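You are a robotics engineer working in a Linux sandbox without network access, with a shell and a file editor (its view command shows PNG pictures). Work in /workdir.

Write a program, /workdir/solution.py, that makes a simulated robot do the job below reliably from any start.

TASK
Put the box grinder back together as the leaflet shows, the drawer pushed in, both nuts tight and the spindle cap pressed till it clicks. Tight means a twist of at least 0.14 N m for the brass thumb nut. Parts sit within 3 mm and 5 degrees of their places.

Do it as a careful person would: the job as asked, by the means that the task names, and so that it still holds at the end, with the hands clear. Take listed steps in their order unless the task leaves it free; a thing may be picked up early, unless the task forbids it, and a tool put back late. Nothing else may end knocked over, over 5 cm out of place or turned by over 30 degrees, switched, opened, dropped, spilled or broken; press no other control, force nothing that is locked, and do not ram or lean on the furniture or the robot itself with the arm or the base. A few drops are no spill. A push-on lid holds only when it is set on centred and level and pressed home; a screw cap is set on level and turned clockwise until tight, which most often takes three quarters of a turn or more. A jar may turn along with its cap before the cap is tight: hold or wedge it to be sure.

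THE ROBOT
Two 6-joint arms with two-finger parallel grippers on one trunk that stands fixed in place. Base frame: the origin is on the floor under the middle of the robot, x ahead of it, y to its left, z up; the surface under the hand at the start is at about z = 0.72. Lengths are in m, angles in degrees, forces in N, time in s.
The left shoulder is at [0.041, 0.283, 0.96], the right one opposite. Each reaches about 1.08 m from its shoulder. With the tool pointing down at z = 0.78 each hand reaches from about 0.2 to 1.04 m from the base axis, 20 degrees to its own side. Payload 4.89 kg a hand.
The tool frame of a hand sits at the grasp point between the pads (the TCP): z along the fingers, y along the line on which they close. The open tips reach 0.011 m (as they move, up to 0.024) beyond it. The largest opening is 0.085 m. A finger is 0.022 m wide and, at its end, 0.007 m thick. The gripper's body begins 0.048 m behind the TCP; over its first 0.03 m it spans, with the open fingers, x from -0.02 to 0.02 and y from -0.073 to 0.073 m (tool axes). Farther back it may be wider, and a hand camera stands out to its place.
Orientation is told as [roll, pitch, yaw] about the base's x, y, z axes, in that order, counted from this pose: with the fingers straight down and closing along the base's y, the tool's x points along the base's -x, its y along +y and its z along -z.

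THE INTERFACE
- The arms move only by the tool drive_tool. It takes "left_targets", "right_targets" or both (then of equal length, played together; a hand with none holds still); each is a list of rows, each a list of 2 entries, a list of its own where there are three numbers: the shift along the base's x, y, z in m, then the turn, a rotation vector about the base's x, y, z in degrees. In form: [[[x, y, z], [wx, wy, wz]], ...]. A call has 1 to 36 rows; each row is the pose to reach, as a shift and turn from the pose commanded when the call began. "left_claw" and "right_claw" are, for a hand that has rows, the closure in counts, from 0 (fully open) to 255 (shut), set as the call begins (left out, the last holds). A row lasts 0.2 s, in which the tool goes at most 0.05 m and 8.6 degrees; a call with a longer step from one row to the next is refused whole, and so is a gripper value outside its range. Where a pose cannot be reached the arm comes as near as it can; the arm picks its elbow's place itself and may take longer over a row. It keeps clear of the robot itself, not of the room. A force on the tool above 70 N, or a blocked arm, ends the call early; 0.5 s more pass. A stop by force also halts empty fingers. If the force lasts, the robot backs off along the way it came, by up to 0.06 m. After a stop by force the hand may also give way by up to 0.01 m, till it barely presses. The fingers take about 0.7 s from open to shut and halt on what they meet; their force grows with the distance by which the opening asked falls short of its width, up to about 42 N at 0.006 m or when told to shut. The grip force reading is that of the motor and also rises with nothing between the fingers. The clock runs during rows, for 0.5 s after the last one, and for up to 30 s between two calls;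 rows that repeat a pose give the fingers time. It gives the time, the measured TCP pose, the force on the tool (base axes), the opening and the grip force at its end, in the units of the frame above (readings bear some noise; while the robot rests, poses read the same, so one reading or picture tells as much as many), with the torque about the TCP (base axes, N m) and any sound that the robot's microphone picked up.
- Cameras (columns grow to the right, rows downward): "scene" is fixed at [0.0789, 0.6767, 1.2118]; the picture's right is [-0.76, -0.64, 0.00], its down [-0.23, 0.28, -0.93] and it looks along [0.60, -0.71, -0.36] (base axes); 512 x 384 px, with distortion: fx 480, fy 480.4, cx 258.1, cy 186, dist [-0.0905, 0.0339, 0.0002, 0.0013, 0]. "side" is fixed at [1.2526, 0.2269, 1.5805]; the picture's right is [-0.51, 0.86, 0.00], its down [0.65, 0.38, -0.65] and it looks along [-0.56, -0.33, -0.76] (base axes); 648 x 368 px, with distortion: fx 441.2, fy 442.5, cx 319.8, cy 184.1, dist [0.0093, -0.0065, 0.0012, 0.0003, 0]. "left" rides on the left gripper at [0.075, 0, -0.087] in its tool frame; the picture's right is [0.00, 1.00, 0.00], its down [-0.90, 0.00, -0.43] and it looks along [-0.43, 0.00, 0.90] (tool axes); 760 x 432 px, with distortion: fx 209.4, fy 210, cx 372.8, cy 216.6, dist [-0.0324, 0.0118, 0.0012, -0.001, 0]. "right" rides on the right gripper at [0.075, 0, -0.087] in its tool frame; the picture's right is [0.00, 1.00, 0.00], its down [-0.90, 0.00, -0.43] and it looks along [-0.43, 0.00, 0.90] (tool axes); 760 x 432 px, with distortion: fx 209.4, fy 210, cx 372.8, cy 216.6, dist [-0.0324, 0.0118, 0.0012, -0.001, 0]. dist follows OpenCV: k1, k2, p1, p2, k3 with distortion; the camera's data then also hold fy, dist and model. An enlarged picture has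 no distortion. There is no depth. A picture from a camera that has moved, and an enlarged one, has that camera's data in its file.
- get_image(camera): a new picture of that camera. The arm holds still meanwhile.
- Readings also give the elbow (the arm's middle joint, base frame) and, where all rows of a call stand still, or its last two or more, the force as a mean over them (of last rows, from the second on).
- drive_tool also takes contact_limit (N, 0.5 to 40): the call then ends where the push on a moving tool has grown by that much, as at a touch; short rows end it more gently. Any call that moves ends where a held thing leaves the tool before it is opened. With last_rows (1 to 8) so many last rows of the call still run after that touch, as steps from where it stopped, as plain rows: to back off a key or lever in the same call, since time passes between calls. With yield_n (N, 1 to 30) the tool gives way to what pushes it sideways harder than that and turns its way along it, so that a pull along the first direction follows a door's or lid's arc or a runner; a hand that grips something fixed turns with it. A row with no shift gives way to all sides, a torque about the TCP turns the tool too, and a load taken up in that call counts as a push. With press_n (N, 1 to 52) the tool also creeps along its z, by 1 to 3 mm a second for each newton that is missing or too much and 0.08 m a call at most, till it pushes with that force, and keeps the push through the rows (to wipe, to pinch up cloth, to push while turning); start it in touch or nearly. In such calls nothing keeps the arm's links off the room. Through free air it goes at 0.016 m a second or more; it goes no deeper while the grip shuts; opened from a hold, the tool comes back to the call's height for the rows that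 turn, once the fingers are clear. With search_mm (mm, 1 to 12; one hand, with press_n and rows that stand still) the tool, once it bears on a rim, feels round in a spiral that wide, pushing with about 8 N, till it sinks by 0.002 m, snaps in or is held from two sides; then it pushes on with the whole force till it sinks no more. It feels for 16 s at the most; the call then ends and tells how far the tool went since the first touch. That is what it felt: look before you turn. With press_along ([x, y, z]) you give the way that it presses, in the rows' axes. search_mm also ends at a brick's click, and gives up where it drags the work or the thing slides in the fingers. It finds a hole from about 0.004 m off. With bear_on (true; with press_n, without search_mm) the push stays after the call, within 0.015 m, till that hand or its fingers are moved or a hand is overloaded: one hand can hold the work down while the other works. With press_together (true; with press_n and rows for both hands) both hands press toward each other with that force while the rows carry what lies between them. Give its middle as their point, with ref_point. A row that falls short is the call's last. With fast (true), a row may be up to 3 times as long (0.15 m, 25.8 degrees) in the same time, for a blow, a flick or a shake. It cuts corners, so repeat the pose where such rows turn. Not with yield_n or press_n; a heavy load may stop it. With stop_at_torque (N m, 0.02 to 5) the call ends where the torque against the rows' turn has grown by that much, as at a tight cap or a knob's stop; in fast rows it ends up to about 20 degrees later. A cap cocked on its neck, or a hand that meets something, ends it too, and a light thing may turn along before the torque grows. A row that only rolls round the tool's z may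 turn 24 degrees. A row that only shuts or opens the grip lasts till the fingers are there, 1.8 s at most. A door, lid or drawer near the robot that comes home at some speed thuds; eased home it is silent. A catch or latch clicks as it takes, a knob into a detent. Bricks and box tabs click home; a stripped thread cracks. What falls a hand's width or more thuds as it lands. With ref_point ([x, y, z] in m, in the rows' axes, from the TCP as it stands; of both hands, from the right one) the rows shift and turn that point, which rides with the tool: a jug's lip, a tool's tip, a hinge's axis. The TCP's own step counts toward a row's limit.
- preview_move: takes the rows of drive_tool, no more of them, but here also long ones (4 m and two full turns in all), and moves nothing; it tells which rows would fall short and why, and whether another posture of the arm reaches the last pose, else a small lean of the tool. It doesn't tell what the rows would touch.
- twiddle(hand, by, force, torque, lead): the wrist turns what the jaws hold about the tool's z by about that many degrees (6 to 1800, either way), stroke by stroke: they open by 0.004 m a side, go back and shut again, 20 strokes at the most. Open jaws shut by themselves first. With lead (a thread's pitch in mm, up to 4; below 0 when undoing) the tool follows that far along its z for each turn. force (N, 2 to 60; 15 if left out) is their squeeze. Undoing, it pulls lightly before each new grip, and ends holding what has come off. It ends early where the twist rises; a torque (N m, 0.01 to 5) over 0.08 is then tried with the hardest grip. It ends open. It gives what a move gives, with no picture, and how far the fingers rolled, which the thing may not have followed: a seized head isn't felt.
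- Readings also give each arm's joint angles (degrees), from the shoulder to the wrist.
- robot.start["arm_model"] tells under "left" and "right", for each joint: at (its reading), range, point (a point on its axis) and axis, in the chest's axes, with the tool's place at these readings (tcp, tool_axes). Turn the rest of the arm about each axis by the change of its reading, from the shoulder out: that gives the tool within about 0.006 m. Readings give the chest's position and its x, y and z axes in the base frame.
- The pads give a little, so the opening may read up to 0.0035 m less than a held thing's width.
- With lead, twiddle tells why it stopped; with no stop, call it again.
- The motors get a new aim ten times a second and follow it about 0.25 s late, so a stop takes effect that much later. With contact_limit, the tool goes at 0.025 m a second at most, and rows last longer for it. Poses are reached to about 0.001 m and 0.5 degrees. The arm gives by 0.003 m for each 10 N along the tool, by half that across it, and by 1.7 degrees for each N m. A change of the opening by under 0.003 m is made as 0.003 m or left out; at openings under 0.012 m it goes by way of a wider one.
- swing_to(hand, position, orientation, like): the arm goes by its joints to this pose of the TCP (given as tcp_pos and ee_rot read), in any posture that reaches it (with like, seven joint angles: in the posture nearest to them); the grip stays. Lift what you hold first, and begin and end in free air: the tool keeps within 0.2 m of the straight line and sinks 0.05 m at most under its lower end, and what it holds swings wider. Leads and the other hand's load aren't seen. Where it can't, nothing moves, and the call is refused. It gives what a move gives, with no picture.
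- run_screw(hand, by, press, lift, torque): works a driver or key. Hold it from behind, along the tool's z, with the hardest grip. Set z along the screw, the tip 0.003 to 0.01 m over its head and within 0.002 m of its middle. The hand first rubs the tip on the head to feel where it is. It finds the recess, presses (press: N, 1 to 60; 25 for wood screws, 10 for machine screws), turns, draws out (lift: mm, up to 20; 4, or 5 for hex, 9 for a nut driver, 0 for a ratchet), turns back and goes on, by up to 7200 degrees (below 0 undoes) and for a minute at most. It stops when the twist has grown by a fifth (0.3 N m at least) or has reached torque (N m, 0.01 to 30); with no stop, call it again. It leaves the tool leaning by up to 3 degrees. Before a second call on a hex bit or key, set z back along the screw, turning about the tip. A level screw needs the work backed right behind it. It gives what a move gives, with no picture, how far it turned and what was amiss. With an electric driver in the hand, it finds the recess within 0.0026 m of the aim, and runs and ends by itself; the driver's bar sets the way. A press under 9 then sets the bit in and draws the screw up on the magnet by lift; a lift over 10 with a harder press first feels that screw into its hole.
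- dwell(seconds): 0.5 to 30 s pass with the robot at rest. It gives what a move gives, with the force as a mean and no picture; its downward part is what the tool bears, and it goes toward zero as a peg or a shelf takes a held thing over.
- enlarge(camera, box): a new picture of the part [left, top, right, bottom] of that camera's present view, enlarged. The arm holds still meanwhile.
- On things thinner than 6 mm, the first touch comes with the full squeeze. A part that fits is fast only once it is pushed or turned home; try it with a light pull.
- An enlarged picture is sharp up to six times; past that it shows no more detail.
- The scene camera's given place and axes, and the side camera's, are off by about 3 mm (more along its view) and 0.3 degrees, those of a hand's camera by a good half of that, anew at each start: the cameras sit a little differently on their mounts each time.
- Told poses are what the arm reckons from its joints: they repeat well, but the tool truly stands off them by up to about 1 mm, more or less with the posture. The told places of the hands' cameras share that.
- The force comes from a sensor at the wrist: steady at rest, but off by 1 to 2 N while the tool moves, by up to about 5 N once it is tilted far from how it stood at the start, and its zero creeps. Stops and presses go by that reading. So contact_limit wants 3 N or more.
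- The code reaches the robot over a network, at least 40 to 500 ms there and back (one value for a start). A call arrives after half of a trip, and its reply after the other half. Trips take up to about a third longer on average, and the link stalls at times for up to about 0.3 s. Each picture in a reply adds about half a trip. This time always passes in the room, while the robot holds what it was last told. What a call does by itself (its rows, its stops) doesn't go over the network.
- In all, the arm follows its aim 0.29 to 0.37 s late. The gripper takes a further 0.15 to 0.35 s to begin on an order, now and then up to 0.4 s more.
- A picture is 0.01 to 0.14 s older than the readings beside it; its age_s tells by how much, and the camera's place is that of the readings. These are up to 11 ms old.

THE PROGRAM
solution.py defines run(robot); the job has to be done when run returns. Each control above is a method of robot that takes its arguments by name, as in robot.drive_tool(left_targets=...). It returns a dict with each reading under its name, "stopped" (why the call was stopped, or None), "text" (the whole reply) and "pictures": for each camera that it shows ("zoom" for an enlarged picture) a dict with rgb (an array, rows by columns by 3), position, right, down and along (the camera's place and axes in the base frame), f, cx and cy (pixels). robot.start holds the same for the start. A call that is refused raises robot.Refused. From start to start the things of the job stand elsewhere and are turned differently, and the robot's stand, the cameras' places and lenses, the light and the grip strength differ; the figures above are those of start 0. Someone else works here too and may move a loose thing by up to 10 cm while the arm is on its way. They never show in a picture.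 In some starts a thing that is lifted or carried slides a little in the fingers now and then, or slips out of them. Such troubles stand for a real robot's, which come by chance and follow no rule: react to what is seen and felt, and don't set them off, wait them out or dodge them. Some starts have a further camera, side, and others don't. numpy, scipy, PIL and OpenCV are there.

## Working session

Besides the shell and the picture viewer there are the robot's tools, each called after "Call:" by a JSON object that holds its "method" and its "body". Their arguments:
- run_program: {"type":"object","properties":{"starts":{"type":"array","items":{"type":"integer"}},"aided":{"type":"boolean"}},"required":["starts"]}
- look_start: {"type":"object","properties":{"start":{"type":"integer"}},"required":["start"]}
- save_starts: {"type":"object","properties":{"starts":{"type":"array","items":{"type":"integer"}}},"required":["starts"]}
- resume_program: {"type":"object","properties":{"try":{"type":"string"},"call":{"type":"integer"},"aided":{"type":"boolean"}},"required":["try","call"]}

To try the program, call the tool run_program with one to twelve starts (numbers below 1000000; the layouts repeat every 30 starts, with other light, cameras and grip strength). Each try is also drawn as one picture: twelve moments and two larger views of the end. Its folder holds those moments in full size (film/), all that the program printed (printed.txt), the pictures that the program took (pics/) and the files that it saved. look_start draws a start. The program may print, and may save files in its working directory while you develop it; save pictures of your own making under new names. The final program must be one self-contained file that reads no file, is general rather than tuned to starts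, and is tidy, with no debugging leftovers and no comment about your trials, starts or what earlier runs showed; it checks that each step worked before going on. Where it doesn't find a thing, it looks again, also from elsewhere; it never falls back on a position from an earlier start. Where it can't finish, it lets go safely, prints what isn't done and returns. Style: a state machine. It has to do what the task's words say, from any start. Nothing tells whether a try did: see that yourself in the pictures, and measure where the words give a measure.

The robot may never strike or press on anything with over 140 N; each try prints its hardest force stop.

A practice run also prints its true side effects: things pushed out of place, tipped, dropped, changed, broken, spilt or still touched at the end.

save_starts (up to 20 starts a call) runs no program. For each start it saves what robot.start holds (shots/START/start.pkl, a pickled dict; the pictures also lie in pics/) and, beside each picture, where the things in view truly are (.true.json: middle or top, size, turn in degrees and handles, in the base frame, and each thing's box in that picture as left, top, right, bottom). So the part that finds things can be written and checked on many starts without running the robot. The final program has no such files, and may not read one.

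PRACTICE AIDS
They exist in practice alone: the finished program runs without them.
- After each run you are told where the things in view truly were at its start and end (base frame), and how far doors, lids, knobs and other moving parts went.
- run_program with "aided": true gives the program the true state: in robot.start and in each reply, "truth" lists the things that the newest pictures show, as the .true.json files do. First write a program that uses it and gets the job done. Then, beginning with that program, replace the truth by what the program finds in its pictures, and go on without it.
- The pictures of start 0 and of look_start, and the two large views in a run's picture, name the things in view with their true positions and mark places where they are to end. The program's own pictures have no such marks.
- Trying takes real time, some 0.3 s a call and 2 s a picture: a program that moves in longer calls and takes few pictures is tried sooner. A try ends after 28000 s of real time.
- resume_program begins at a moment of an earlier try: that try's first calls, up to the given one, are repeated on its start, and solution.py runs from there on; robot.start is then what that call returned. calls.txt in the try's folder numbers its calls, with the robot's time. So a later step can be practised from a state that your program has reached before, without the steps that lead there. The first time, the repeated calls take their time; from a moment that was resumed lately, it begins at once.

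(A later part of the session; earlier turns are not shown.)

```bash
cd /workdir && cat src/g_look.py src/e_world.py
```

```text
# ---------------------------------------------------------------- looking around

SURE = dict(box=.5, hopper=.5, nut=.5, drawer=.55, spindle=.9, crank=.75, ring=.7, cap=.8, stand=.7)
CONFIRMED = collections.defaultdict(lambda: .55, cap=.33)     # the merit that a thing needs in close views
SEEN = collections.defaultdict(lambda: .56, hopper=.8, ring=.72, cap=.5)    # the share of its edges that has to show
TURNABLE = ('ring', 'hopper', 'crank')      # parts that may roll round their upright axis, and look different then


class Lookout:
    """Takes the cameras to where they see the things, and keeps the world up to date."""

    def __init__(self, robot, world, arms):
        self.robot, self.world, self.arms = robot, world, arms
        self.finder = Finder(world)
        self.surveys = 0
        self.visits = collections.Counter()

    def park(self, arm):
        if np.linalg.norm((arm.pose - arm.parking)[:3, 3]) > .01:
            travel(self.world, arm, arm.parking)

    def use(self, arm):
        """Get the other arm out of the way."""
        self.park(self.arms[arm is self.arms[0]])
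        return arm

    def nearest_arm(self, point):
        return min(self.arms, key=lambda arm: (not arm.held, np.linalg.norm(point - arm.base)))

    # ------------------------------------------------------------ from high above

    def sweep(self):
        """Overlapping pictures of the whole work area, each time from somewhat different places."""
        dx, dy = [(0, 0), (.04, -.08), (-.05, .08)][self.surveys % 3]
        self.surveys += 1
        columns, views = [(.34, -.14), (.10, -.40)], {arm: [] for arm in self.arms}
        for row, (x, pitch) in enumerate([(.6, 0), (.76, 0), (.91, -12)]):
            for ys in columns[::(-1) ** row]:
                paths = [next(filter(None, (arm.line(arm.aim, pose((x + dx - back, y + dy, 1.04), turn(pitch * Y) @ DOWN))
                                            for back in np.arange(0, .3, .02)))) for arm, y in zip(self.arms, ys)]
                n = max(map(len, paths)) + 1
                reply = self.robot.drive_tool(**{arm.name + '_targets': arm.rows((path + path[-1:] * n)[:n])
                                                 for arm, path in zip(self.arms, paths)})
                for arm in self.arms:
                    arm.read(reply)
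                    arm.aim = arm.pose
                    views[arm].append(arm.picture(apply(arm.pose @ arm.mount, [[0, -.92, 1], [0, .1, 1]])))
        for arm, taken in views.items():
            arm.tint = tint_of(taken)
            for view in taken:
                view.tint = arm.tint
        return [view for taken in views.values() for view in taken]

    def survey(self):
        """Look for everything that has no known place; tells what is still missing."""
        world = self.world
        for arm in self.arms:
            if self.surveys:
                self.park(arm)
            else:
                arm.calibrate()
        views = self.sweep()
        if world.board is None and not self.finder.surroundings(views):
            return ['work board']
        missing = [thing for thing in world.things.values() if thing.placing is None and thing.kind in SURE]
        for thing in missing:
            for merit, T in self.finder.candidates(thing, views, world.board[:3, 3], .56)[:1]:
                thing.pose = T if merit > SURE[thing.kind] else None
        for thing in missing:
            if thing.pose is None and thing.kind != 'stand':
                self.examine(thing, self.finder.candidates(thing, views, world.board[:3, 3], .56, 8)[:4])
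        return [thing.name for thing in missing if thing.pose is None and thing.kind != 'stand']

    # ------------------------------------------------------------ from close by

    def view_from(self, arm, point, radius, toward, things):
        """A picture of a place from about the given direction; None if the camera can't get there."""
        room, home = Room(self.world), unit((arm.base - point) * [1, 1, 0])
        solids = self.world.solids(things)
        attitudes = sorted(itertools.product((0, -15, -30, -45), (0, 25, -25, 50, -50, 80, -80, 120, -120)),
                           key=lambda entry: abs(entry[1]) / 2 - entry[0])
        for scale, back in sorted(itertools.product((1, 1.25, 1.6), (0, .25, .5, .9, -.25)), key=lambda e: e[0] + abs(e[1])):
            distance = scale * (.19 + .8 * radius)
            eye = point + distance * unit(unit(toward) + back * home)
            if any(shape.hides(apply(inv(T), [point + .009 * unit(eye - point)]), apply(inv(T), eye))[0] for shape, T in solids):
                continue
            for pitch, yaw in attitudes:
                R = turn((.6 * arm.bearing(point) + yaw) * Z) @ turn(pitch * Y) @ DOWN
                ray = R.T @ (point - eye)
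                T = pose(eye - R @ arm.mount[:3, 3], R)
                if radius / distance - .56 < ray[0] / ray[2] < .3 and abs(ray[1]) < .75 * ray[2] and room.gap(arm, T, arm.width) > .022:
                    if room.route(arm, T, arm.width) is not None:
                        travel(self.world, arm, T)
                        return arm.picture_of(point, radius)
        return None

    def either_side(self, arm, point, ahead, thing):
        """Two level directions about square to this one, the hand's side first. They differ from one look at a thing to the next."""
        side = turn((90, 55, 125)[self.visits[thing] % 3] * Z) @ unit(ahead * [1, 1, 0])
        self.visits[thing] += 1
        return np.copysign(1, side @ (arm.pose[:3, 3] - point)) * np.array([side, -side])

    def close_views(self, arm, point, radius, thing):
        """Two pictures of a place, from either side."""
        sides = self.either_side(arm, point, point - arm.base, thing)
        return [view for side in sides if (view := self.view_from(arm, point, radius, Z + .38 * side, [thing]))]

    def close_look(self, thing, T, spread):
        """Look closely for a thing near a pose, and take its pose over if it is there."""
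        point, shape = apply(T, thing.shape.middle), thing.shape
        views = self.close_views(self.use(self.nearest_arm(point)), point, shape.radius + spread / 2 + .008, thing)
        merit, T = self.finder.search(thing, views, point, spread)
        if merit < CONFIRMED[thing.kind] - .03 * sum(other.host is thing for other in self.world.things.values()):
            return False
        if angle(T[:3, 2], Z) < 4 and abs(self.world.off_board(point)) > .3 * shape.radius:
            T = turned(T, turn_between(T[:3, 2], Z), point)
            T = fit(shape, T, views, (1, 1, 1, .2, .2, 2), 1.5, self.world.solids([thing]))
        thing.pose = T
        return True

    def examine(self, thing, candidates):
        return any(self.close_look(thing, T, .5 * thing.shape.radius + .006) for _, T in candidates)

    def locate(self, thing):
        self.hunt(thing)
        if thing.kind == 'box':
            self.find_doorway()

    def hunt(self, thing):
        """Measure a thing closely where it was last known; failing that, look around there, then everywhere."""
        if thing.pose is not None:
            if self.close_look(thing, thing.pose, .2 * thing.shape.radius + .006):
                return
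            place = thing.middle * [1, 1, 0] + (self.world.table + .02) * Z
            views = self.close_views(self.use(self.nearest_arm(place)), place, .13, thing)
            thing.pose = None
            if self.examine(thing, [c for c in self.finder.candidates(thing, views, place, .2) if c[0] > .3][:2]):
                return
        for _ in range(3):
            if thing.name not in self.survey() and self.close_look(thing, thing.pose, .2 * thing.shape.radius + .006):
                return
            thing.pose = None
        raise Lost(f'the {thing.name} was not found')

    def find_doorway(self):
        """Turn the box's pose so that its opening is on the right side."""
        box, drawer, shown = self.world['box'], self.world['drawer'], []
        poses = [box.pose, box.pose @ pose(R=turn(180 * Z))]
        for T in poses:
            box.pose, face = T, apply(T, np.array([0, -82 if drawer.host is box else -62, 25]) * MM)
            view = self.view_from(self.use(self.nearest_arm(box.middle)), face, .06, Z - .85 * T[:3, 1], [box, drawer])
            sign, others = ((drawer.shape, drawer.pose), [drawer]) if drawer.host is box else ((SHAPES['doorway'], T), [])
            support = edge_support(*sign, view, self.world.solids(others)) if view else []
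            shown.append(np.mean(support) if len(support) > 20 else .45)
        box.pose = poses[int(np.argmax(shown))]

    def sight_box(self, arm, R):
        """Measure the box with the tool turned to R, from where most of it shows past the held thing."""
        box, outlooks = self.world['box'], []
        top, room = apply(box.pose, BOX_TOP * MM * Z), Room(self.world)
        for height, along, across in itertools.product((.17, .21, .26), np.arange(-.08, .2, .02), (0, -.05, .05)):
            eye = top + height * Z + (along * R[:, 0] + across * R[:, 1]) * [1, 1, 0]
            T = pose(eye - R @ arm.mount[:3, 3], R)
            held = (arm.held.shape, T @ arm.held.placing)
            if min(room.gap(arm, T, arm.width), room.gap_to(*held), self.world.headroom(*held)) > .02:
                shown = arm.view(arm.lens, T).edge_points(box.shape, box.pose, self.world.solids([box]), 200)[0]
                outlooks.append((len(shown) / np.sqrt(np.linalg.norm(eye - top)), T))
        for _, T in sorted(outlooks, key=first, reverse=True)[:2]:
            travel(self.world, arm, T)
            if self.recheck(arm, box):
                return True
        return False

    def views_on_box(self, thing, spot, radius, toward):
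        """Two pictures of a spot of a part on the box, from either side of a direction. The box is measured on the way."""
        box, arm, views = self.world['box'], self.use(self.nearest_arm(thing.middle)), []
        on_axis = [self.world['spindle'], self.world['cap']]
        for _ in range(2):
            point, ahead = apply(thing.pose, spot), box.pose[:3, :3] @ toward
            for side in self.either_side(arm, point, ahead if toward[:2].any() else point - arm.base, thing):
                view = self.view_from(arm, point, radius, ahead + .5 * side, [thing] + on_axis)
                if view and self.recheck(arm, box):
                    views.append(view)
            if views:
                break
            self.locate(box)
        return views

    def inspect(self, thing):
        """Measure a part that is somewhere on its way into its seat; tells whether it shows there."""
        seat, shape = SEATS[thing.kind], thing.shape
        spot, toward = (np.array([0, -.04, .025]), Z - .85 * Y) if thing.kind == 'drawer' else (shape.middle, Z)
        views = self.views_on_box(thing, spot, shape.radius + .015, toward)
        home = shifted(thing.placing, seat.way * ((np.array(seat.places[0]) * MM - thing.placing[:3, 3]) @ seat.way))
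        guesses = [self.world['box'].pose @ shifted(home, -out * MM * seat.way) @ pose(R=turn(yaw * Z))
                   for out in range(0, seat.entry + 3, 3) for yaw in (range(-24, 25, 4) if thing.kind in TURNABLE else (0,))]
        return self.refit(thing, guesses, views, (2, 2, 2, 2, 2, 3), 3)

    def find_square(self):
        """Measure where the spindle's top stands in the box, and how its square is turned."""
        spindle, shape = self.world['spindle'], SHAPES['square']
        views = self.views_on_box(spindle, shape.middle, .016, Z)
        guesses = [spindle.pose @ pose(1.3 * MM * way, turn(yaw * Z)) for yaw in range(0, 90, 15) for way in (0 * X, X, Y, -X, -Y)]
        if not self.refit(spindle, guesses, views, (1, 1, .5, .3, .3, 6), 1.5, shape):
            raise Trouble("the spindle's square does not show")

    def find_crank(self):
        """Measure which way the crank on the spindle points."""
        crank = self.world['crank']
        views = self.views_on_box(crank, .01 * Z, .085, Z)
        guesses = [crank.pose @ pose(R=turn(yaw * Z)) for yaw in range(0, 360, 3)]
        if not self.refit(crank, guesses, views, (1, 1, 1, 1, 1, 3), 3):
            raise Trouble('the crank does not show on the spindle')

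    def refit(self, thing, guesses, views, doubt, reach, shape=None):
        """Take over the pose that suits the pictures best, starting from some guesses; tells whether the thing shows there."""
        shape, others = shape or thing.shape, self.world.solids([thing])
        fits = [fit(shape, T, views, doubt, reach, others, wobble=.1 if len(views) > 1 else .02) for T in guesses]
        return self.accept(thing, *max(((agreement(shape, T, views, others), T) for T in fits), key=first))

    @staticmethod
    def accept(thing, share, T):
        if share >= SEEN[thing.kind]:
            thing.pose = T
        return share >= SEEN[thing.kind]

    # ------------------------------------------------------------ from where the hand stands

    def recheck(self, arm, thing, doubt=(1, 1, .5, .25, .25, 1.5)):
        view = arm.picture_of(thing.middle, thing.shape.radius + .006)
        return self.refit(thing, [thing.pose], [view], doubt, 2 * max(doubt[:3]) + 1)

    def check_grip(self, arm):
        """Measure how the held thing sits between the pads; tells whether it shows there."""
        thing = arm.held
        view, others = arm.picture_of(thing.middle, thing.shape.radius + .008), self.world.solids([thing])
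        view.solids = view.solids[:1]
        closing = arm.pose[:3, 1]
        across = unit(np.cross(Z, closing))
        pads = pose(apply(arm.pose, (tip_reach(arm.width) - .005) * Z), np.stack([across, closing, np.cross(across, closing)], 1))

        def fitted(T, doubt=(.6, .3, .4, .5, 1, 1)):
            T = fit(thing.shape, T, [view], doubt, 2.5, others, pads[:3, :3], .02)
            return agreement(thing.shape, T, [view], others), T

        def better(known, changed):
            return changed if changed[0] > known[0] + .035 else known

        loose = (1.2, .4, 3, 1, 5, 1.5)
        best = better(fitted(thing.pose), fitted(self.finder.slid(thing, view, pads), loose))
        if thing.kind in TURNABLE:
            rolled = [turned(T, turn(a * T[:3, 2]), pads[:3, 3]) for T in (thing.pose, best[1]) for a in range(-30, 31, 3)]
            best = better(best, fitted(max(map(fitted, rolled), key=first)[1]))
        return self.accept(thing, *best)


# ---------------------------------------------------------------- what stands where

BOARD_SIZE, BOARD_HEIGHT = np.array([.30, .62]), .009
WORK_MARGIN = .30       # the leaflet and the cloth are looked for within this distance of the board
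SIDE_ROOM = .26         # the arms keep this near the board's ends, unless they are high enough to clear furniture
FURNITURE_HEIGHT = .22  # over the table
LINK_RADIUS, HAND_RADIUS = .048, .09


class Thing:
    def __init__(self, name):
        self.name, self.kind = name, name.split()[-1]
        self.shape = SHAPES[self.kind]
        self.host = None        # the arm that holds it, or the box that it is part of
        self.placing = None     # its pose in the host's frame, or in the base frame
        self.fast = False       # it has been pushed, turned or pressed home
        self.done = False       # it has been seen to sit in its place

    @property
    def pose(self):
        if self.host is None:
            return self.placing
        return None if self.host.pose is None else self.host.pose @ self.placing

    @pose.setter
    def pose(self, T):
        self.placing = T if self.host is None else inv(self.host.pose) @ T

    def attach(self, host):
        T, self.host = self.pose, host
        self.pose = T

    @property
    def middle(self):
        return apply(self.pose, self.shape.middle)


class World:
    def __init__(self):
        names = ('leaflet', 'box', 'hopper', 'drawer', 'ring', 'stand', 'first nut', 'second nut', 'cap', 'crank', 'spindle')
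        self.things = {name: Thing(name) for name in names}
        self.table = .72
        self.board = None                   # the pose of the work board's top
        self.clutter = np.zeros((0, 3))     # points on the cloth beside the board

    def __getitem__(self, name):
        return self.things[name]

    def off_board(self, points):
        """How far points lie outside the board's edge; negative on the board."""
        if self.board is None:
            return np.full(np.shape(points)[:-1], np.inf)
        return (np.abs(apply(inv(self.board), points)[..., :2]) - BOARD_SIZE / 2).max(-1)

    def floor(self, points, margin=0.0):
        return self.table + BOARD_HEIGHT * (self.off_board(points) < margin)

    def level_by(self, point):
        """Correct the heights of the board and the table by a point that is known to lie on them."""
        rise = np.clip(point[2] - self.floor(point, .06), -.003, .003)
        self.table, self.board = self.table + rise, shifted(self.board, rise * Z)

    def settle(self, shape, T, shifts=np.zeros((1, 3))):
        """The shifts, with the heights at which the shape then rests on the table or board."""
        points = apply(T, shape.hull)
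        points = points[points[:, 2] < points[:, 2].min() + 1.2 * BOARD_HEIGHT] + shifts[:, None]
        return shifts + (self.floor(points) - points[..., 2]).max(1)[:, None] * Z

    def resting(self, shape, T):
        return shifted(T, self.settle(shape, T)[0])

    def headroom(self, shape, T, margin=.002):
        """The gap between a shape and the table or board under it."""
        points = apply(T, shape.hull)
        return (points[:, 2] - self.floor(points, margin)).min()

    def solids(self, skip=()):
        """Shapes and poses of the things that stand about, without these and whatever is being carried."""
        carried = [t for t in self.things.values() if isinstance(t.host, Arm)]
        return [(t.shape, t.pose) for t in self.things.values()
                if t.pose is not None and t not in (*skip, *carried) and t.host not in carried]


class Room:
    """The free room around the things as they stand now."""

    def __init__(self, world, skip=()):
        self.world = world
        solids = world.solids(skip)
        self.points = np.vstack([world.clutter] + [apply(T, shape.skin) for shape, T in solids])
        self.walls = [(shape, inv(T)) for shape, T in solids if shape.radius > .2]

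    def gap_to(self, shape, T, most=.03):
        """The gap between a shape and the things."""
        q = apply(inv(T), self.points)
        q = q[((q > shape.hull.min(0) - most) & (q < shape.hull.max(0) + most)).all(1)]
        gaps = [wall.distance(apply(back @ T, shape.hull)).min() for wall, back in self.walls]
        return min(gaps + [shape.distance(q).min(initial=most)])

    def gap(self, arm, T, width, most=.03):
        """The gap between the things and the arm at a tool pose; negative if it is out of reach."""
        posture = arm.posture(T)
        if posture is None:
            return -1.0
        world, links = self.world, posture[1]
        gaps = [self.gap_to(gripper_shape(round(width / MM)), T, most), links[:, 2].min() - LINK_RADIUS - world.table - BOARD_HEIGHT]
        gaps.append(np.linalg.norm(arm.bones(T)[:, None] - arm.neighbour, axis=2).min() - 2 * HAND_RADIUS)
        if world.board is not None:
            beyond = np.abs(apply(inv(world.board), links)[:, 1]) - BOARD_SIZE[1] / 2
            above = np.maximum(links[:, 2] - LINK_RADIUS - world.table - FURNITURE_HEIGHT, 0)
            gaps.append((SIDE_ROOM + above - beyond).min() - LINK_RADIUS)
        tall = self.points[self.points[:, 2] > links[:, 2].min() - LINK_RADIUS - most]
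        for a, b in itertools.pairwise(links):
            s = np.clip((tall - a) @ (b - a) / ((b - a) @ (b - a)), 0, 1)
            gaps.append(np.linalg.norm(tall - a - s[:, None] * (b - a), axis=1).min(initial=1) - LINK_RADIUS)
        return min(gaps)

    def route(self, arm, goal, width):
        """A path to the goal that keeps clear of everything; None if there is none."""
        world, start = self.world, arm.aim

        def gap(T):
            gaps = [self.gap(arm, T, width), world.headroom(gripper_shape(round(width / MM)), T)]
            if arm.held:
                gaps += [self.gap_to(arm.held.shape, T @ arm.held.placing), world.headroom(arm.held.shape, T @ arm.held.placing)]
            return min(gaps)

        def raised(T, height, back):
            toward = unit((arm.base - T[:3, 3]) * [1, 1, 0])
            for pull in np.arange(back, .3, .02):
                above = shifted(T, toward * pull + Z * max(0, height - T[2, 3]))
                if arm.reaches(shifted(above, -.005 * toward)):
                    break
            return above

        if not arm.reaches(goal):
            return None
        ends = [(T[:3, 3], gap(T)) for T in (start, goal)]
        far = np.hypot(*(goal - start)[:2, 3]) > .1 and not arm.held
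        heights = [h for h in (0, .06, .09, .12, .15, .18, .22, .26, .32) if h > .14 or not far]
        for wanted, back, height in itertools.product((.018, .008), (0, .06, .15), heights):
            stations = [start, raised(start, world.table + height, back), raised(goal, world.table + height, back), goal]
            legs = [arm.line(a, b) for a, b in itertools.pairwise(stations) if not np.allclose(a, b, atol=1e-5)]
            if not all(legs):
                continue
            path = [T for leg in legs for T in leg]
            probes = path + [mean_pose(pair) for pair in itertools.pairwise([start] + path)]
            if all(gap(T) > min([wanted] + [g - .002 + .15 * np.linalg.norm(T[:3, 3] - p) for p, g in ends]) for T in probes):
                return [T for leg in legs for T in leg + leg[-1:]]
        return None


def travel(world, arm, goal, opening=None):
    """Take a hand to a pose through free air."""
    path = Room(world).route(arm, goal, max(arm.width, opening or 0))
    if path is None:
        raise Trouble(f'the {arm.name} arm finds no free way')
    stopped = arm.follow(path or [goal], opening=opening)
    if stopped:
        raise Trouble(f'the {arm.name} arm was stopped on its way: {stopped}')
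```

```bash
cd /workdir && cat src/f_find.py exp/dev.py exp/t_job.py
```

```text
# ---------------------------------------------------------------- finding things

CELL = .004
SEED_STUFF = dict(box=[WALNUT], hopper=[GREEN], drawer=[PINE, WALNUT], ring=[WHITE], spindle=[WHITE, STEEL],
                  stand=[PINE], nut=[BRASS], cap=[BLACK], crank=[PINE, STEEL])


class Finder:
    """Finds things in pictures, by their colours and their edges."""

    def __init__(self, world):
        self.world = world

    def evidence(self, view, uv, logs):
        """For each material, how much more these pixels look like it than like the bare table or board."""
        likeness = view.likeness(logs)
        on_board = self.world.off_board(view.on_plane(uv, self.world.table + BOARD_HEIGHT)) < -.003
        return likeness - np.where(on_board, likeness[..., GREY], likeness[..., PINE])[..., None]

    @staticmethod
    def cells(lo, hi, height):
        x, y = np.meshgrid(np.arange(lo[0], hi[0], CELL), np.arange(lo[1], hi[1], CELL), indexing='ij')
        return np.stack([x, y, 0 * x + height], -1)

    @staticmethod
    def mosaic(views, cells, measure, others=()):
        """A measure of the pictures, averaged over those that show each cell."""
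        total = count = 0
        for view in views:
            uv = view.project(cells)
            seen = view.within(uv) * sample(view.uncovered(others), uv)
            total, count = total + seen * measure(view, uv), count + seen
        return (total / np.maximum(count, 1)).astype(np.float32)

    # ------------------------------------------------------------ the surroundings

    @staticmethod
    def sheet(cells, found, size, open_behind):
        """The pose of the rectangle that best covers the cells where something was found."""
        n = int(np.hypot(*size) / 2 / CELL) + 10
        kernel_cells = np.mgrid[-n:n + 1, -n:n + 1, :1][..., 0].transpose(1, 2, 0) * CELL
        best = []
        for yaw in range(-45, 46, 2):
            q = (kernel_cells @ turn(yaw * Z))[..., :2]
            out = (np.abs(q) - np.array(size) / 2).max(-1)
            kernel = 1. * (out < 0) * (out > -.04) - 1. * (out > 0) * (out < .03) * (q[..., 0] < (size[0] / 2 if open_behind else 1))
            match = cv2.filter2D(found, -1, (kernel / np.abs(kernel).sum()).astype(np.float32), borderType=cv2.BORDER_CONSTANT)
            best.append((match.max(), yaw, cells.reshape(-1, 3)[match.argmax()]))
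        match, yaw, place = max(best, key=first)
        return pose(place, turn(yaw * Z)) if match > .12 else None

    def surroundings(self, views):
        """Find the board, the leaflet and the cloth; tells whether the board was seen."""
        world, level = self.world, (10, 10, 3, .01, .01, 2)
        cells = self.cells((.3, -.8), (1.25, .8), world.table + BOARD_HEIGHT)
        grey = self.mosaic(views, cells, lambda view, uv: (view.likeness(sample(view.log, uv))[..., GREY] > .15) - .4)
        board = self.sheet(cells, grey, BOARD_SIZE, False)
        if board is None:
            return False
        world.board = fit(SHAPES['board'], board, views, level, 10, wobble=1)
        world.table = world.board[2, 3] - BOARD_HEIGHT
        cells[..., 2] = world.table
        pale = self.mosaic(views, cells, lambda view, uv: view.looks_pale(sample(view.log, uv)) - .4)
        strip = self.sheet(cells, np.where(world.off_board(cells) < WORK_MARGIN, pale, -.4), (.05, .42), True)
        if strip is not None:
            leaflet = strip @ pose(-.025 * X, turn(26.8 * Y))
            world['leaflet'].pose = fit(SHAPES['leaflet'], leaflet, views, (10, 10, .1, .01, .01, 2), 10, wobble=1)
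        cloth = []
        for height in np.arange(.01, .115, .02):
            layer = cells[::3, ::3] + height * Z
            blue = self.mosaic(views, layer, lambda view, uv: view.likeness(sample(view.log, uv))[..., BLUE] > .1)
            cloth.append(layer[cv2.morphologyEx(blue, cv2.MORPH_OPEN, np.ones((3, 3))) > .7])
        cloth = np.vstack(cloth)
        world.clutter = cloth[(world.off_board(cloth) > 0) & (world.off_board(cloth) < WORK_MARGIN)]
        return True

    # ------------------------------------------------------------ the parts

    def seeds(self, thing, views, around, spread, most):
        """Places where something of the thing's size and colours shows."""
        world, shape = self.world, thing.shape
        height = world.table + BOARD_HEIGHT / 2 + dict(spindle=.012, box=.05).get(thing.kind, shape.middle[2])
        cells = self.cells(around[:2] - spread, around[:2] + spread, height)

        def measure(view, uv):
            blur = max(.5, CELL / 3 / view.pixel(around))
            logs = cv2.GaussianBlur(view.log, (0, 0), blur)
            colour = self.evidence(view, uv, sample(logs, uv))[..., SEED_STUFF[thing.kind]].max(-1)
            edges = np.clip(np.linalg.norm(view.log - cv2.GaussianBlur(view.log, (0, 0), 1.5 * blur), axis=2) / .08 - .3, 0, 1)
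            edges = sample(cv2.GaussianBlur(edges, (0, 0), blur), uv)
            edges *= np.abs(world.off_board(view.on_plane(uv, world.table + BOARD_HEIGHT)) + .001) > .008
            return np.maximum(colour, 0) + edges * (.8 if thing.kind in ('drawer', 'crank') else .2)

        found = self.mosaic(views, cells, measure, world.solids([thing])) * (world.off_board(cells) < .22)
        size = dict(spindle=.008, crank=.018).get(thing.kind, .42 * shape.radius) / CELL
        found = cv2.GaussianBlur(found, (0, 0), size) - .7 * cv2.GaussianBlur(found, (0, 0), 2.5 * size)
        peaks = np.argwhere((found == cv2.dilate(found, np.ones((int(4 * size) | 1,) * 2))) & (found > max(.02, .3 * found.max())))
        return [cells[i, j] for i, j in sorted(peaks, key=lambda ij: -found[tuple(ij)])[:most]]

    def matcher(self, thing, views, spot, spread, pixel):
        """A function that tells which of many shifts of a pose matches the pictures best, at a coarse scale."""
        shape, others, tables = thing.shape, self.world.solids([thing]), []
        for view in views:
            half = int((spread + 1.3 * shape.radius) / pixel * 1.3)
            zoom = pixel / view.pixel(spot)
            uv = view.project(spot) + np.mgrid[-half:half + 1, -half:half + 1].T * zoom
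            logs = sample(cv2.GaussianBlur(view.log, (0, 0), .4 * zoom), uv)
            inside = view.within(uv, 2 * zoom)[..., None]
            tables.append((view, uv[0, 0], zoom, (edge_maps(logs) - .3) * inside, self.evidence(view, uv, logs) * inside))

        def best(T, shifts):
            score = 0
            for view, corner, zoom, edges, evidence in tables:
                points, _, normals = view.edge_points(shape, T, others, 220)
                face, stuff = shape.face(apply(inv(T), view.eye))
                for table, at, layer, weight in ((edges, points, edge_bins(normals), 1 / 80),
                                                 (evidence, apply(T, face), stuff, .5 / shape.bulk)):
                    uv = np.clip((view.project(at + shifts[:, None]) - corner) / zoom + .5, 0, len(table) - 1).astype(int)
                    score = score + weight * table[uv[..., 1], uv[..., 0], layer].sum(1)
            return score.max(), shifted(T, shifts[score.argmax()])
        return best

    def guesses(self, thing, views, spot, spread):
        """The resting poses near a spot that roughly match the pictures best, two for each way of lying."""
        world, shape = self.world, thing.shape
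        pixel = np.clip(shape.radius / 24, .7 * MM, 2.2 * MM)
        n = int(spread / 2 / pixel) + 1
        shifts = np.mgrid[-n:n + 1, -n:n + 1, :1].reshape(3, -1).T * 2 * pixel
        shifts = shifts[np.linalg.norm(shifts, axis=1) <= 2 * n * pixel]
        best = self.matcher(thing, views, spot, spread, pixel)
        leans = [np.eye(3)]
        if abs(world.off_board(spot)) < .6 * shape.radius + .005 and thing.kind in ('ring', 'nut', 'cap', 'drawer'):
            outward = unit([world.off_board(spot + MM * e) - world.off_board(spot) for e in (X, Y, Z)])
            leans += [turn(a * np.cross(Z, outward)) for a in ((9,) if thing.kind == 'drawer' else (12, 24))]
        kept = []
        for up, period in RESTS[thing.kind]:
            found = []
            yaws = np.linspace(0, period, 1 + int(np.radians(period) * shape.radius / 4.5 / pixel), endpoint=False)
            for lean, yaw in itertools.product(leans if abs(up[2]) == 1 else leans[:1], yaws):
                R = lean @ turn(yaw * Z) @ turn_between(unit(up), Z)
                T = world.resting(shape, pose(spot - R @ shape.middle, R))
                found.append(best(T, world.settle(shape, T, shifts)))
            found.sort(key=first, reverse=True)
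            apart = [entry for entry in found if turn_size(entry[1], found[0][1]) > (20 if period else 10)]
            kept += found[:1] + apart[:1]
        return [T for score, T in kept if score > .4 * max(kept, key=first)[0]]

    def merit(self, thing, T, views):
        """How well a pose matches the pictures by its edges and its colours: about 1 if it is right."""
        shape, others, scores = thing.shape, self.world.solids([thing]), []
        for view in views:
            edges = edge_support(shape, T, view, others)
            face, stuff = shape.face(apply(inv(T), view.eye), 32)
            seen = view.sees(apply(T, face), others)
            if len(edges) and seen.any():
                uv = view.project(apply(T, face[seen]))[None]
                colours = self.evidence(view, uv, sample(view.log, uv))[0, np.arange(seen.sum()), stuff[seen]]
                scores.append((edges - .3).sum() / (.4 * min(500, len(shape.lines) + 40)) + colours.sum() / shape.bulk / 8)
        return float(np.mean(scores)) if scores else -1.0

    def search(self, thing, views, spot, spread):
        """The merit of the best pose for a thing near a spot, and that pose."""
        shape, others = thing.shape, self.world.solids([thing])
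        probes = spot + .7 * shape.radius * np.array([X, Y, -X, -Y, 0 * Z])
        shown = [(view.sees(probes, others).mean() ** 2 / view.pixel(spot) * unit(view.eye - spot)[2], view) for view in views]
        views = [view for worth, view in sorted(shown, key=first, reverse=True)[:3] if worth > 0]
        found = [(-1.0, pose(spot - shape.middle))]
        for T in self.guesses(thing, views, spot, spread) if views else ():
            T = fit(shape, T, views, (4, 4, 3, 6, 6, 8), max(3, shape.radius / MM / 9), others, wobble=.5)
            adrift = max(self.world.headroom(shape, T, .003), -self.world.headroom(shape, T, -.003))
            found.append((self.merit(thing, T, views) - .05 * np.clip(adrift / MM - 1.5, 0, 3), T))
        return max(found, key=first)

    def candidates(self, thing, views, around, spread, most=4):
        """Likely poses of a thing within some distance of a place, with their merits, the best first."""
        near = (.85 if thing.kind == 'crank' else .6) * thing.shape.radius + .004
        found = [self.search(thing, views, seed, near) for seed in self.seeds(thing, views, around, spread, most)]
        return sorted(found, key=first, reverse=True)

    def slid(self, thing, view, pads):
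        """The pose of a held thing that may have sagged or swung between the pads.
        pads: a frame between them, with y along their closing line and z toward the ground."""
        best = self.matcher(thing, [view], thing.middle, .016, np.clip(thing.shape.radius / 40, .4 * MM, 1.2 * MM))
        shifts = np.mgrid[-2:3, :1, -6:17].reshape(3, -1).T * MM @ pads[:3, :3].T
        return max((best(turned(thing.pose, turn(a * pads[:3, 1]), pads[:3, 3]), shifts) for a in range(-42, 43, 3)), key=first)[1]


# ---- development tracing (never part of the final program)
from types import SimpleNamespace as _NS
import resource,pickle,time as _t,traceback
np.set_printoptions(precision=2,suppress=True,linewidth=200)
_LOG=open('log.txt','w'); _VIEWS=[]; _FITS=[]; _CLK=[0.]; _CALLS=[0]; _T0=_t.time()
def LOG(*a): print(f'[{_CLK[0]:.0f}s c{_CALLS[0]} v{len(_VIEWS)}]',*a,file=_LOG,flush=True)
def PS(T): return 'None' if T is None else f'({T[0,3]*1e3:.1f} {T[1,3]*1e3:.1f} {T[2,3]*1e3:.1f} y{heading(T[:3,0]):.1f} t{angle(T[:3,2],Z):.1f})'
def DS(A,B): return f'd{(B-A)[:3,3]*1e3} r{turn_of(B[:3,:3]@A[:3,:3].T)}'
def after(cls,name,pre=None):
    def deco(f):
        old=getattr(cls,name)
        def new(self,*a,**k):
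            p=pre(self,*a,**k) if pre else None
            r=old(self,*a,**k); f(self,r,p,*a,**k); return r
        new.__name__=name; setattr(cls,name,new)
    return deco
class Spy:
    def __init__(s,r): s._r=r; s.start=r.start; s.Refused=r.Refused
    def __getattr__(s,n):
        def f(**k):
            r=getattr(s._r,n)(**k); _CALLS[0]+=1; _CLK[0]=r.get('time_s',_CLK[0])
            if n not in('enlarge','drive_tool') or r['stopped'] or 'sound' in r['text'].lower() or 'press_n' in k:
                LOG('   ',n,{a:b for a,b in k.items() if 'targets' not in a and 'along' not in a},'|',' / '.join(l.split('; the commanded')[0] for l in r['text'].splitlines() if not l.startswith(('left_','right_','chest','time_s')) and 'joints allow' not in l).replace('the force on the tool changed by as much as was asked','touch'))
            tr=r.get('truth') or []
            if isinstance(tr,dict): tr=tr.get('things',[])
            for t in tr:
                c=np.array(t.get('centre',t.get('top',(0,0,0)))); L=_TRUE.setdefault(t['name'],[])
                if not any(np.linalg.norm(c-p)<.0035 for p in L[-3 if 'nut' in t['name'] else -1:]):
                    held=[a.held.kind for a in _ARMS if a.held]
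                    if L and _CLK[0]>1 and any(k in t['name'] for k in SEATS) | ('grinder' in t['name']) and not any(h in t['name'] for h in held) and 'box' not in held: LOG('      TRUE',t['name'],(c*1e3).round(),t.get('yaw'),t.get('tilt'))
                    L.append(c)
            return r
        return f
_TRUE={}; _ARMS=[]
@after(Arm,'picture')
def _(arm,v,p,*a,**k): v.id=len(_VIEWS); _VIEWS.append((_NS(id=v.id,f=v.f,centre=v.centre,camera=v.camera,arm=arm),arm.name,arm.pose.copy(),arm.width))
_KIND={id(s):k for k,s in SHAPES.items()}
def MARK(tag,thing,T,views,world): _FITS.append((tag,thing.kind,T.copy(),[v.id for v in views],[(_KIND[id(s)],P.copy()) for s,P in world.solids([thing])]))
@after(Finder,'search')
def _(F,r,p,thing,views,spot,spread):
    if len(views)<4: LOG('  search',thing.name,f'{r[0]:.2f}',PS(r[1])); MARK(f'search {r[0]:.2f}',thing,r[1],views,F.world)
@after(Finder,'candidates')
def _(F,r,p,thing,*a,**k): LOG('  cand',thing.name,[round(m,2) for m,T in r],PS(r[0][1]) if r else '')
@after(Finder,'surroundings')
def _(F,r,p,views): LOG('  board',PS(F.world.board),'leaflet',PS(F.world['leaflet'].pose),len(F.world.clutter))
_agree=agreement; _AG=[]
def agreement(*a,**k): r=_agree(*a,**k); _AG.append(round(r,2)); return r
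@after(Lookout,'refit',lambda L,thing,*a,**k:thing.pose.copy())
def _(L,r,p,thing,guesses,views,doubt,reach,shape=None,*a,**k):
    m=max(_AG[-len(guesses):]); LOG('  refit',thing.name,r,m,DS(p,thing.pose) if thing.host is None else PS(thing.placing)); MARK(f'refit {m}',thing,thing.pose,views,L.world)
    if shape: _FITS[-1]=(_FITS[-1][0],'square',*_FITS[-1][2:])
@after(Lookout,'check_grip',lambda L,arm,**k:arm.held.placing.copy())
def _(L,r,p,arm,**k): LOG('  grip',arm.held.name,_AG[-45:-43]+[_AG[-1]] if arm.held.kind in TURNABLE else _AG[-2:],DS(p,arm.held.placing),f'w{arm.width*1e3:.1f}'); MARK(f'grip {_AG[-2:]}',arm.held,arm.held.pose,[_VIEWS[-1][0]],L.world)
_es=edge_support
def edge_support(shape,*a,**k):
    r=_es(shape,*a,**k)
    if shape is SHAPES['doorway']: LOG('  doorway',len(r),r.mean().round(2) if len(r) else '')
    return r
def DUMP(world):
    pickle.dump(dict(views=[dict(f=v.f,cx=v.centre[0],cy=v.centre[1],camera=v.camera,tint=v.arm.tint,hand=h,tool=T,width=w) for v,h,T,w in _VIEWS],fits=_FITS,
        board=world.board,table=world.table,clutter=world.clutter,poses={n:t.pose for n,t in world.things.items()}),open('log.pkl','wb'))
_SNAP={}
def snapshot(job,state):
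    W=job.world; nm=lambda o: None if o is None else o.name
    return pickle.dumps(dict(state=state,things={n:(t.placing,nm(t.host),t.fast,t.done) for n,t in W.things.items()},world=(W.table,W.board,W.clutter),
        arms=[(a.aim,a.pose,a.told_mounts,a.mount,a.tint,nm(a.held),a.heard_click) for a in job.arms],surveys=job.lookout.surveys,
        job=(nm(job.arm),nm(job.thing),job.goal and (nm(job.goal.host),job.goal.placing,job.goal.out),job.clear,job.failed and job.failed.name,{nm(k):v for k,v in job.efforts.items()},job.mishaps,job.aligned)))
def restore(job,S):
    W=job.world; by={**W.things,**{a.name:a for a in job.arms},None:None}
    for n,(p,h,f,d) in S['things'].items(): t=W[n]; t.placing,t.host,t.fast,t.done=p,by[h],f,d
    W.table,W.board,W.clutter=S['world']; job.lookout.surveys=S['surveys']
    for a,v in zip(job.arms,S['arms']): a.aim,a.pose,a.told_mounts,a.mount,a.tint,h,a.heard_click=v; a.held=by[h]
    arm,thing,goal,job.clear,failed,eff,job.mishaps,job.aligned=S['job']
    job.arm,job.thing,job.goal,job.failed=by[arm],by[thing],goal and Goal(by[goal[0]],*goal[1:]),failed and State[failed]
    job.efforts.update({by[k]:v for k,v in eff.items()})
for _s in State:
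    if _s is not State.END:
        def _w(name):
            old=getattr(Job,name)
            def new(self):
                LOG('##',name,self.thing.name if self.thing else ''); _SNAP[_CALLS[0]]=snapshot(self,name)
                try: return old(self)
                except Exception as e: LOG('!! ',type(e).__name__,e); raise
            setattr(Job,name,new)
        _w(_s.name.lower())
@after(Planner,'plan_pick')
def _(P,r,p,thing,*a): h=holds_of(thing.kind)[r[1]]; LOG('  pick',r[0].name,r[1],f'c{h.cost:.1f} lean {angle(h.tool[:3,2],-Z):.0f} tilt {angle((r[2]@h.tool)[:3,2],-Z):.0f}',PS(r[2]))
@after(Planner,'plan_place')
def _(P,g,p,arm,*a,**k): LOG('  place','seat' if g.host else 'rest',PS(g.placing),f'c{g.cost:.1f}')
@after(Job,'shortfall')
def _(J,r,p): LOG('short',J.thing.name,DS(J.goal.pose(),J.thing.pose),J.arm.force)
_sits=sits
def sits(thing): r=_sits(thing); LOG('placed',thing.name,r,PS(thing.placing)); return r
@after(Arm,'roll')
def _(arm,r,p,T,end,opening,**k):
    if k: LOG('stroke',end,r,arm.force,arm.width)
def END(robot):
    T={}
    for cam in ('scene','left','right'):
        tr=robot.get_image(camera=cam).get('truth') or []
        for t in (tr.get('things',[]) if isinstance(tr,dict) else tr):
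            if 'centre' in t: T[t['name'],tuple(t['centre'])]=t
    B=[t for t in T.values() if t['name']=='grinder box']
    if not B: return LOG('END no box')
    B=B[0]; R=turn(B['yaw']*Z)
    for t in sorted(T.values(),key=lambda t:t['name']):
        if any(k in t['name'] for k in SEATS) and t is not B: LOG('END',t['name'].split()[-1],((np.array(t['centre'])-B['centre'])@R*1e3).round(0),'yaw',round(wrap(t['yaw']-B['yaw'])),'tilt',t.get('tilt'))
RESUME=None
def run(robot):
    robot=Spy(robot); now=robot.start
    if RESUME:
        D=pickle.load(open(f'/workdir/runs/{RESUME[0]}/snap.pkl','rb')); robot.start=D['start']; _CALLS[0]=RESUME[1]
    job=Job(robot); _SNAP['start']={k:v if k!='pictures' else {n:v[n] for n in('left','right')} for k,v in robot.start.items()}
    if RESUME:
        S=pickle.loads(D[RESUME[1]])
        for a in job.arms: a.read(now)
        restore(job,S); real=Job.survey
        def once(self): Job.survey=real; return State[S['state'].upper()]
        Job.survey=once
    _ARMS.extend(job.arms)
    try:
        job.run()
        if robot.start.get('truth') or now.get('truth'): END(robot)
    except Exception: LOG(traceback.format_exc()); raise
    finally: DUMP(job.world); pickle.dump(_SNAP,open('snap.pkl','wb')); LOG('real',round(_t.time()-_T0),'MB',resource.getrusage(0).ru_maxrss>>10)
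```

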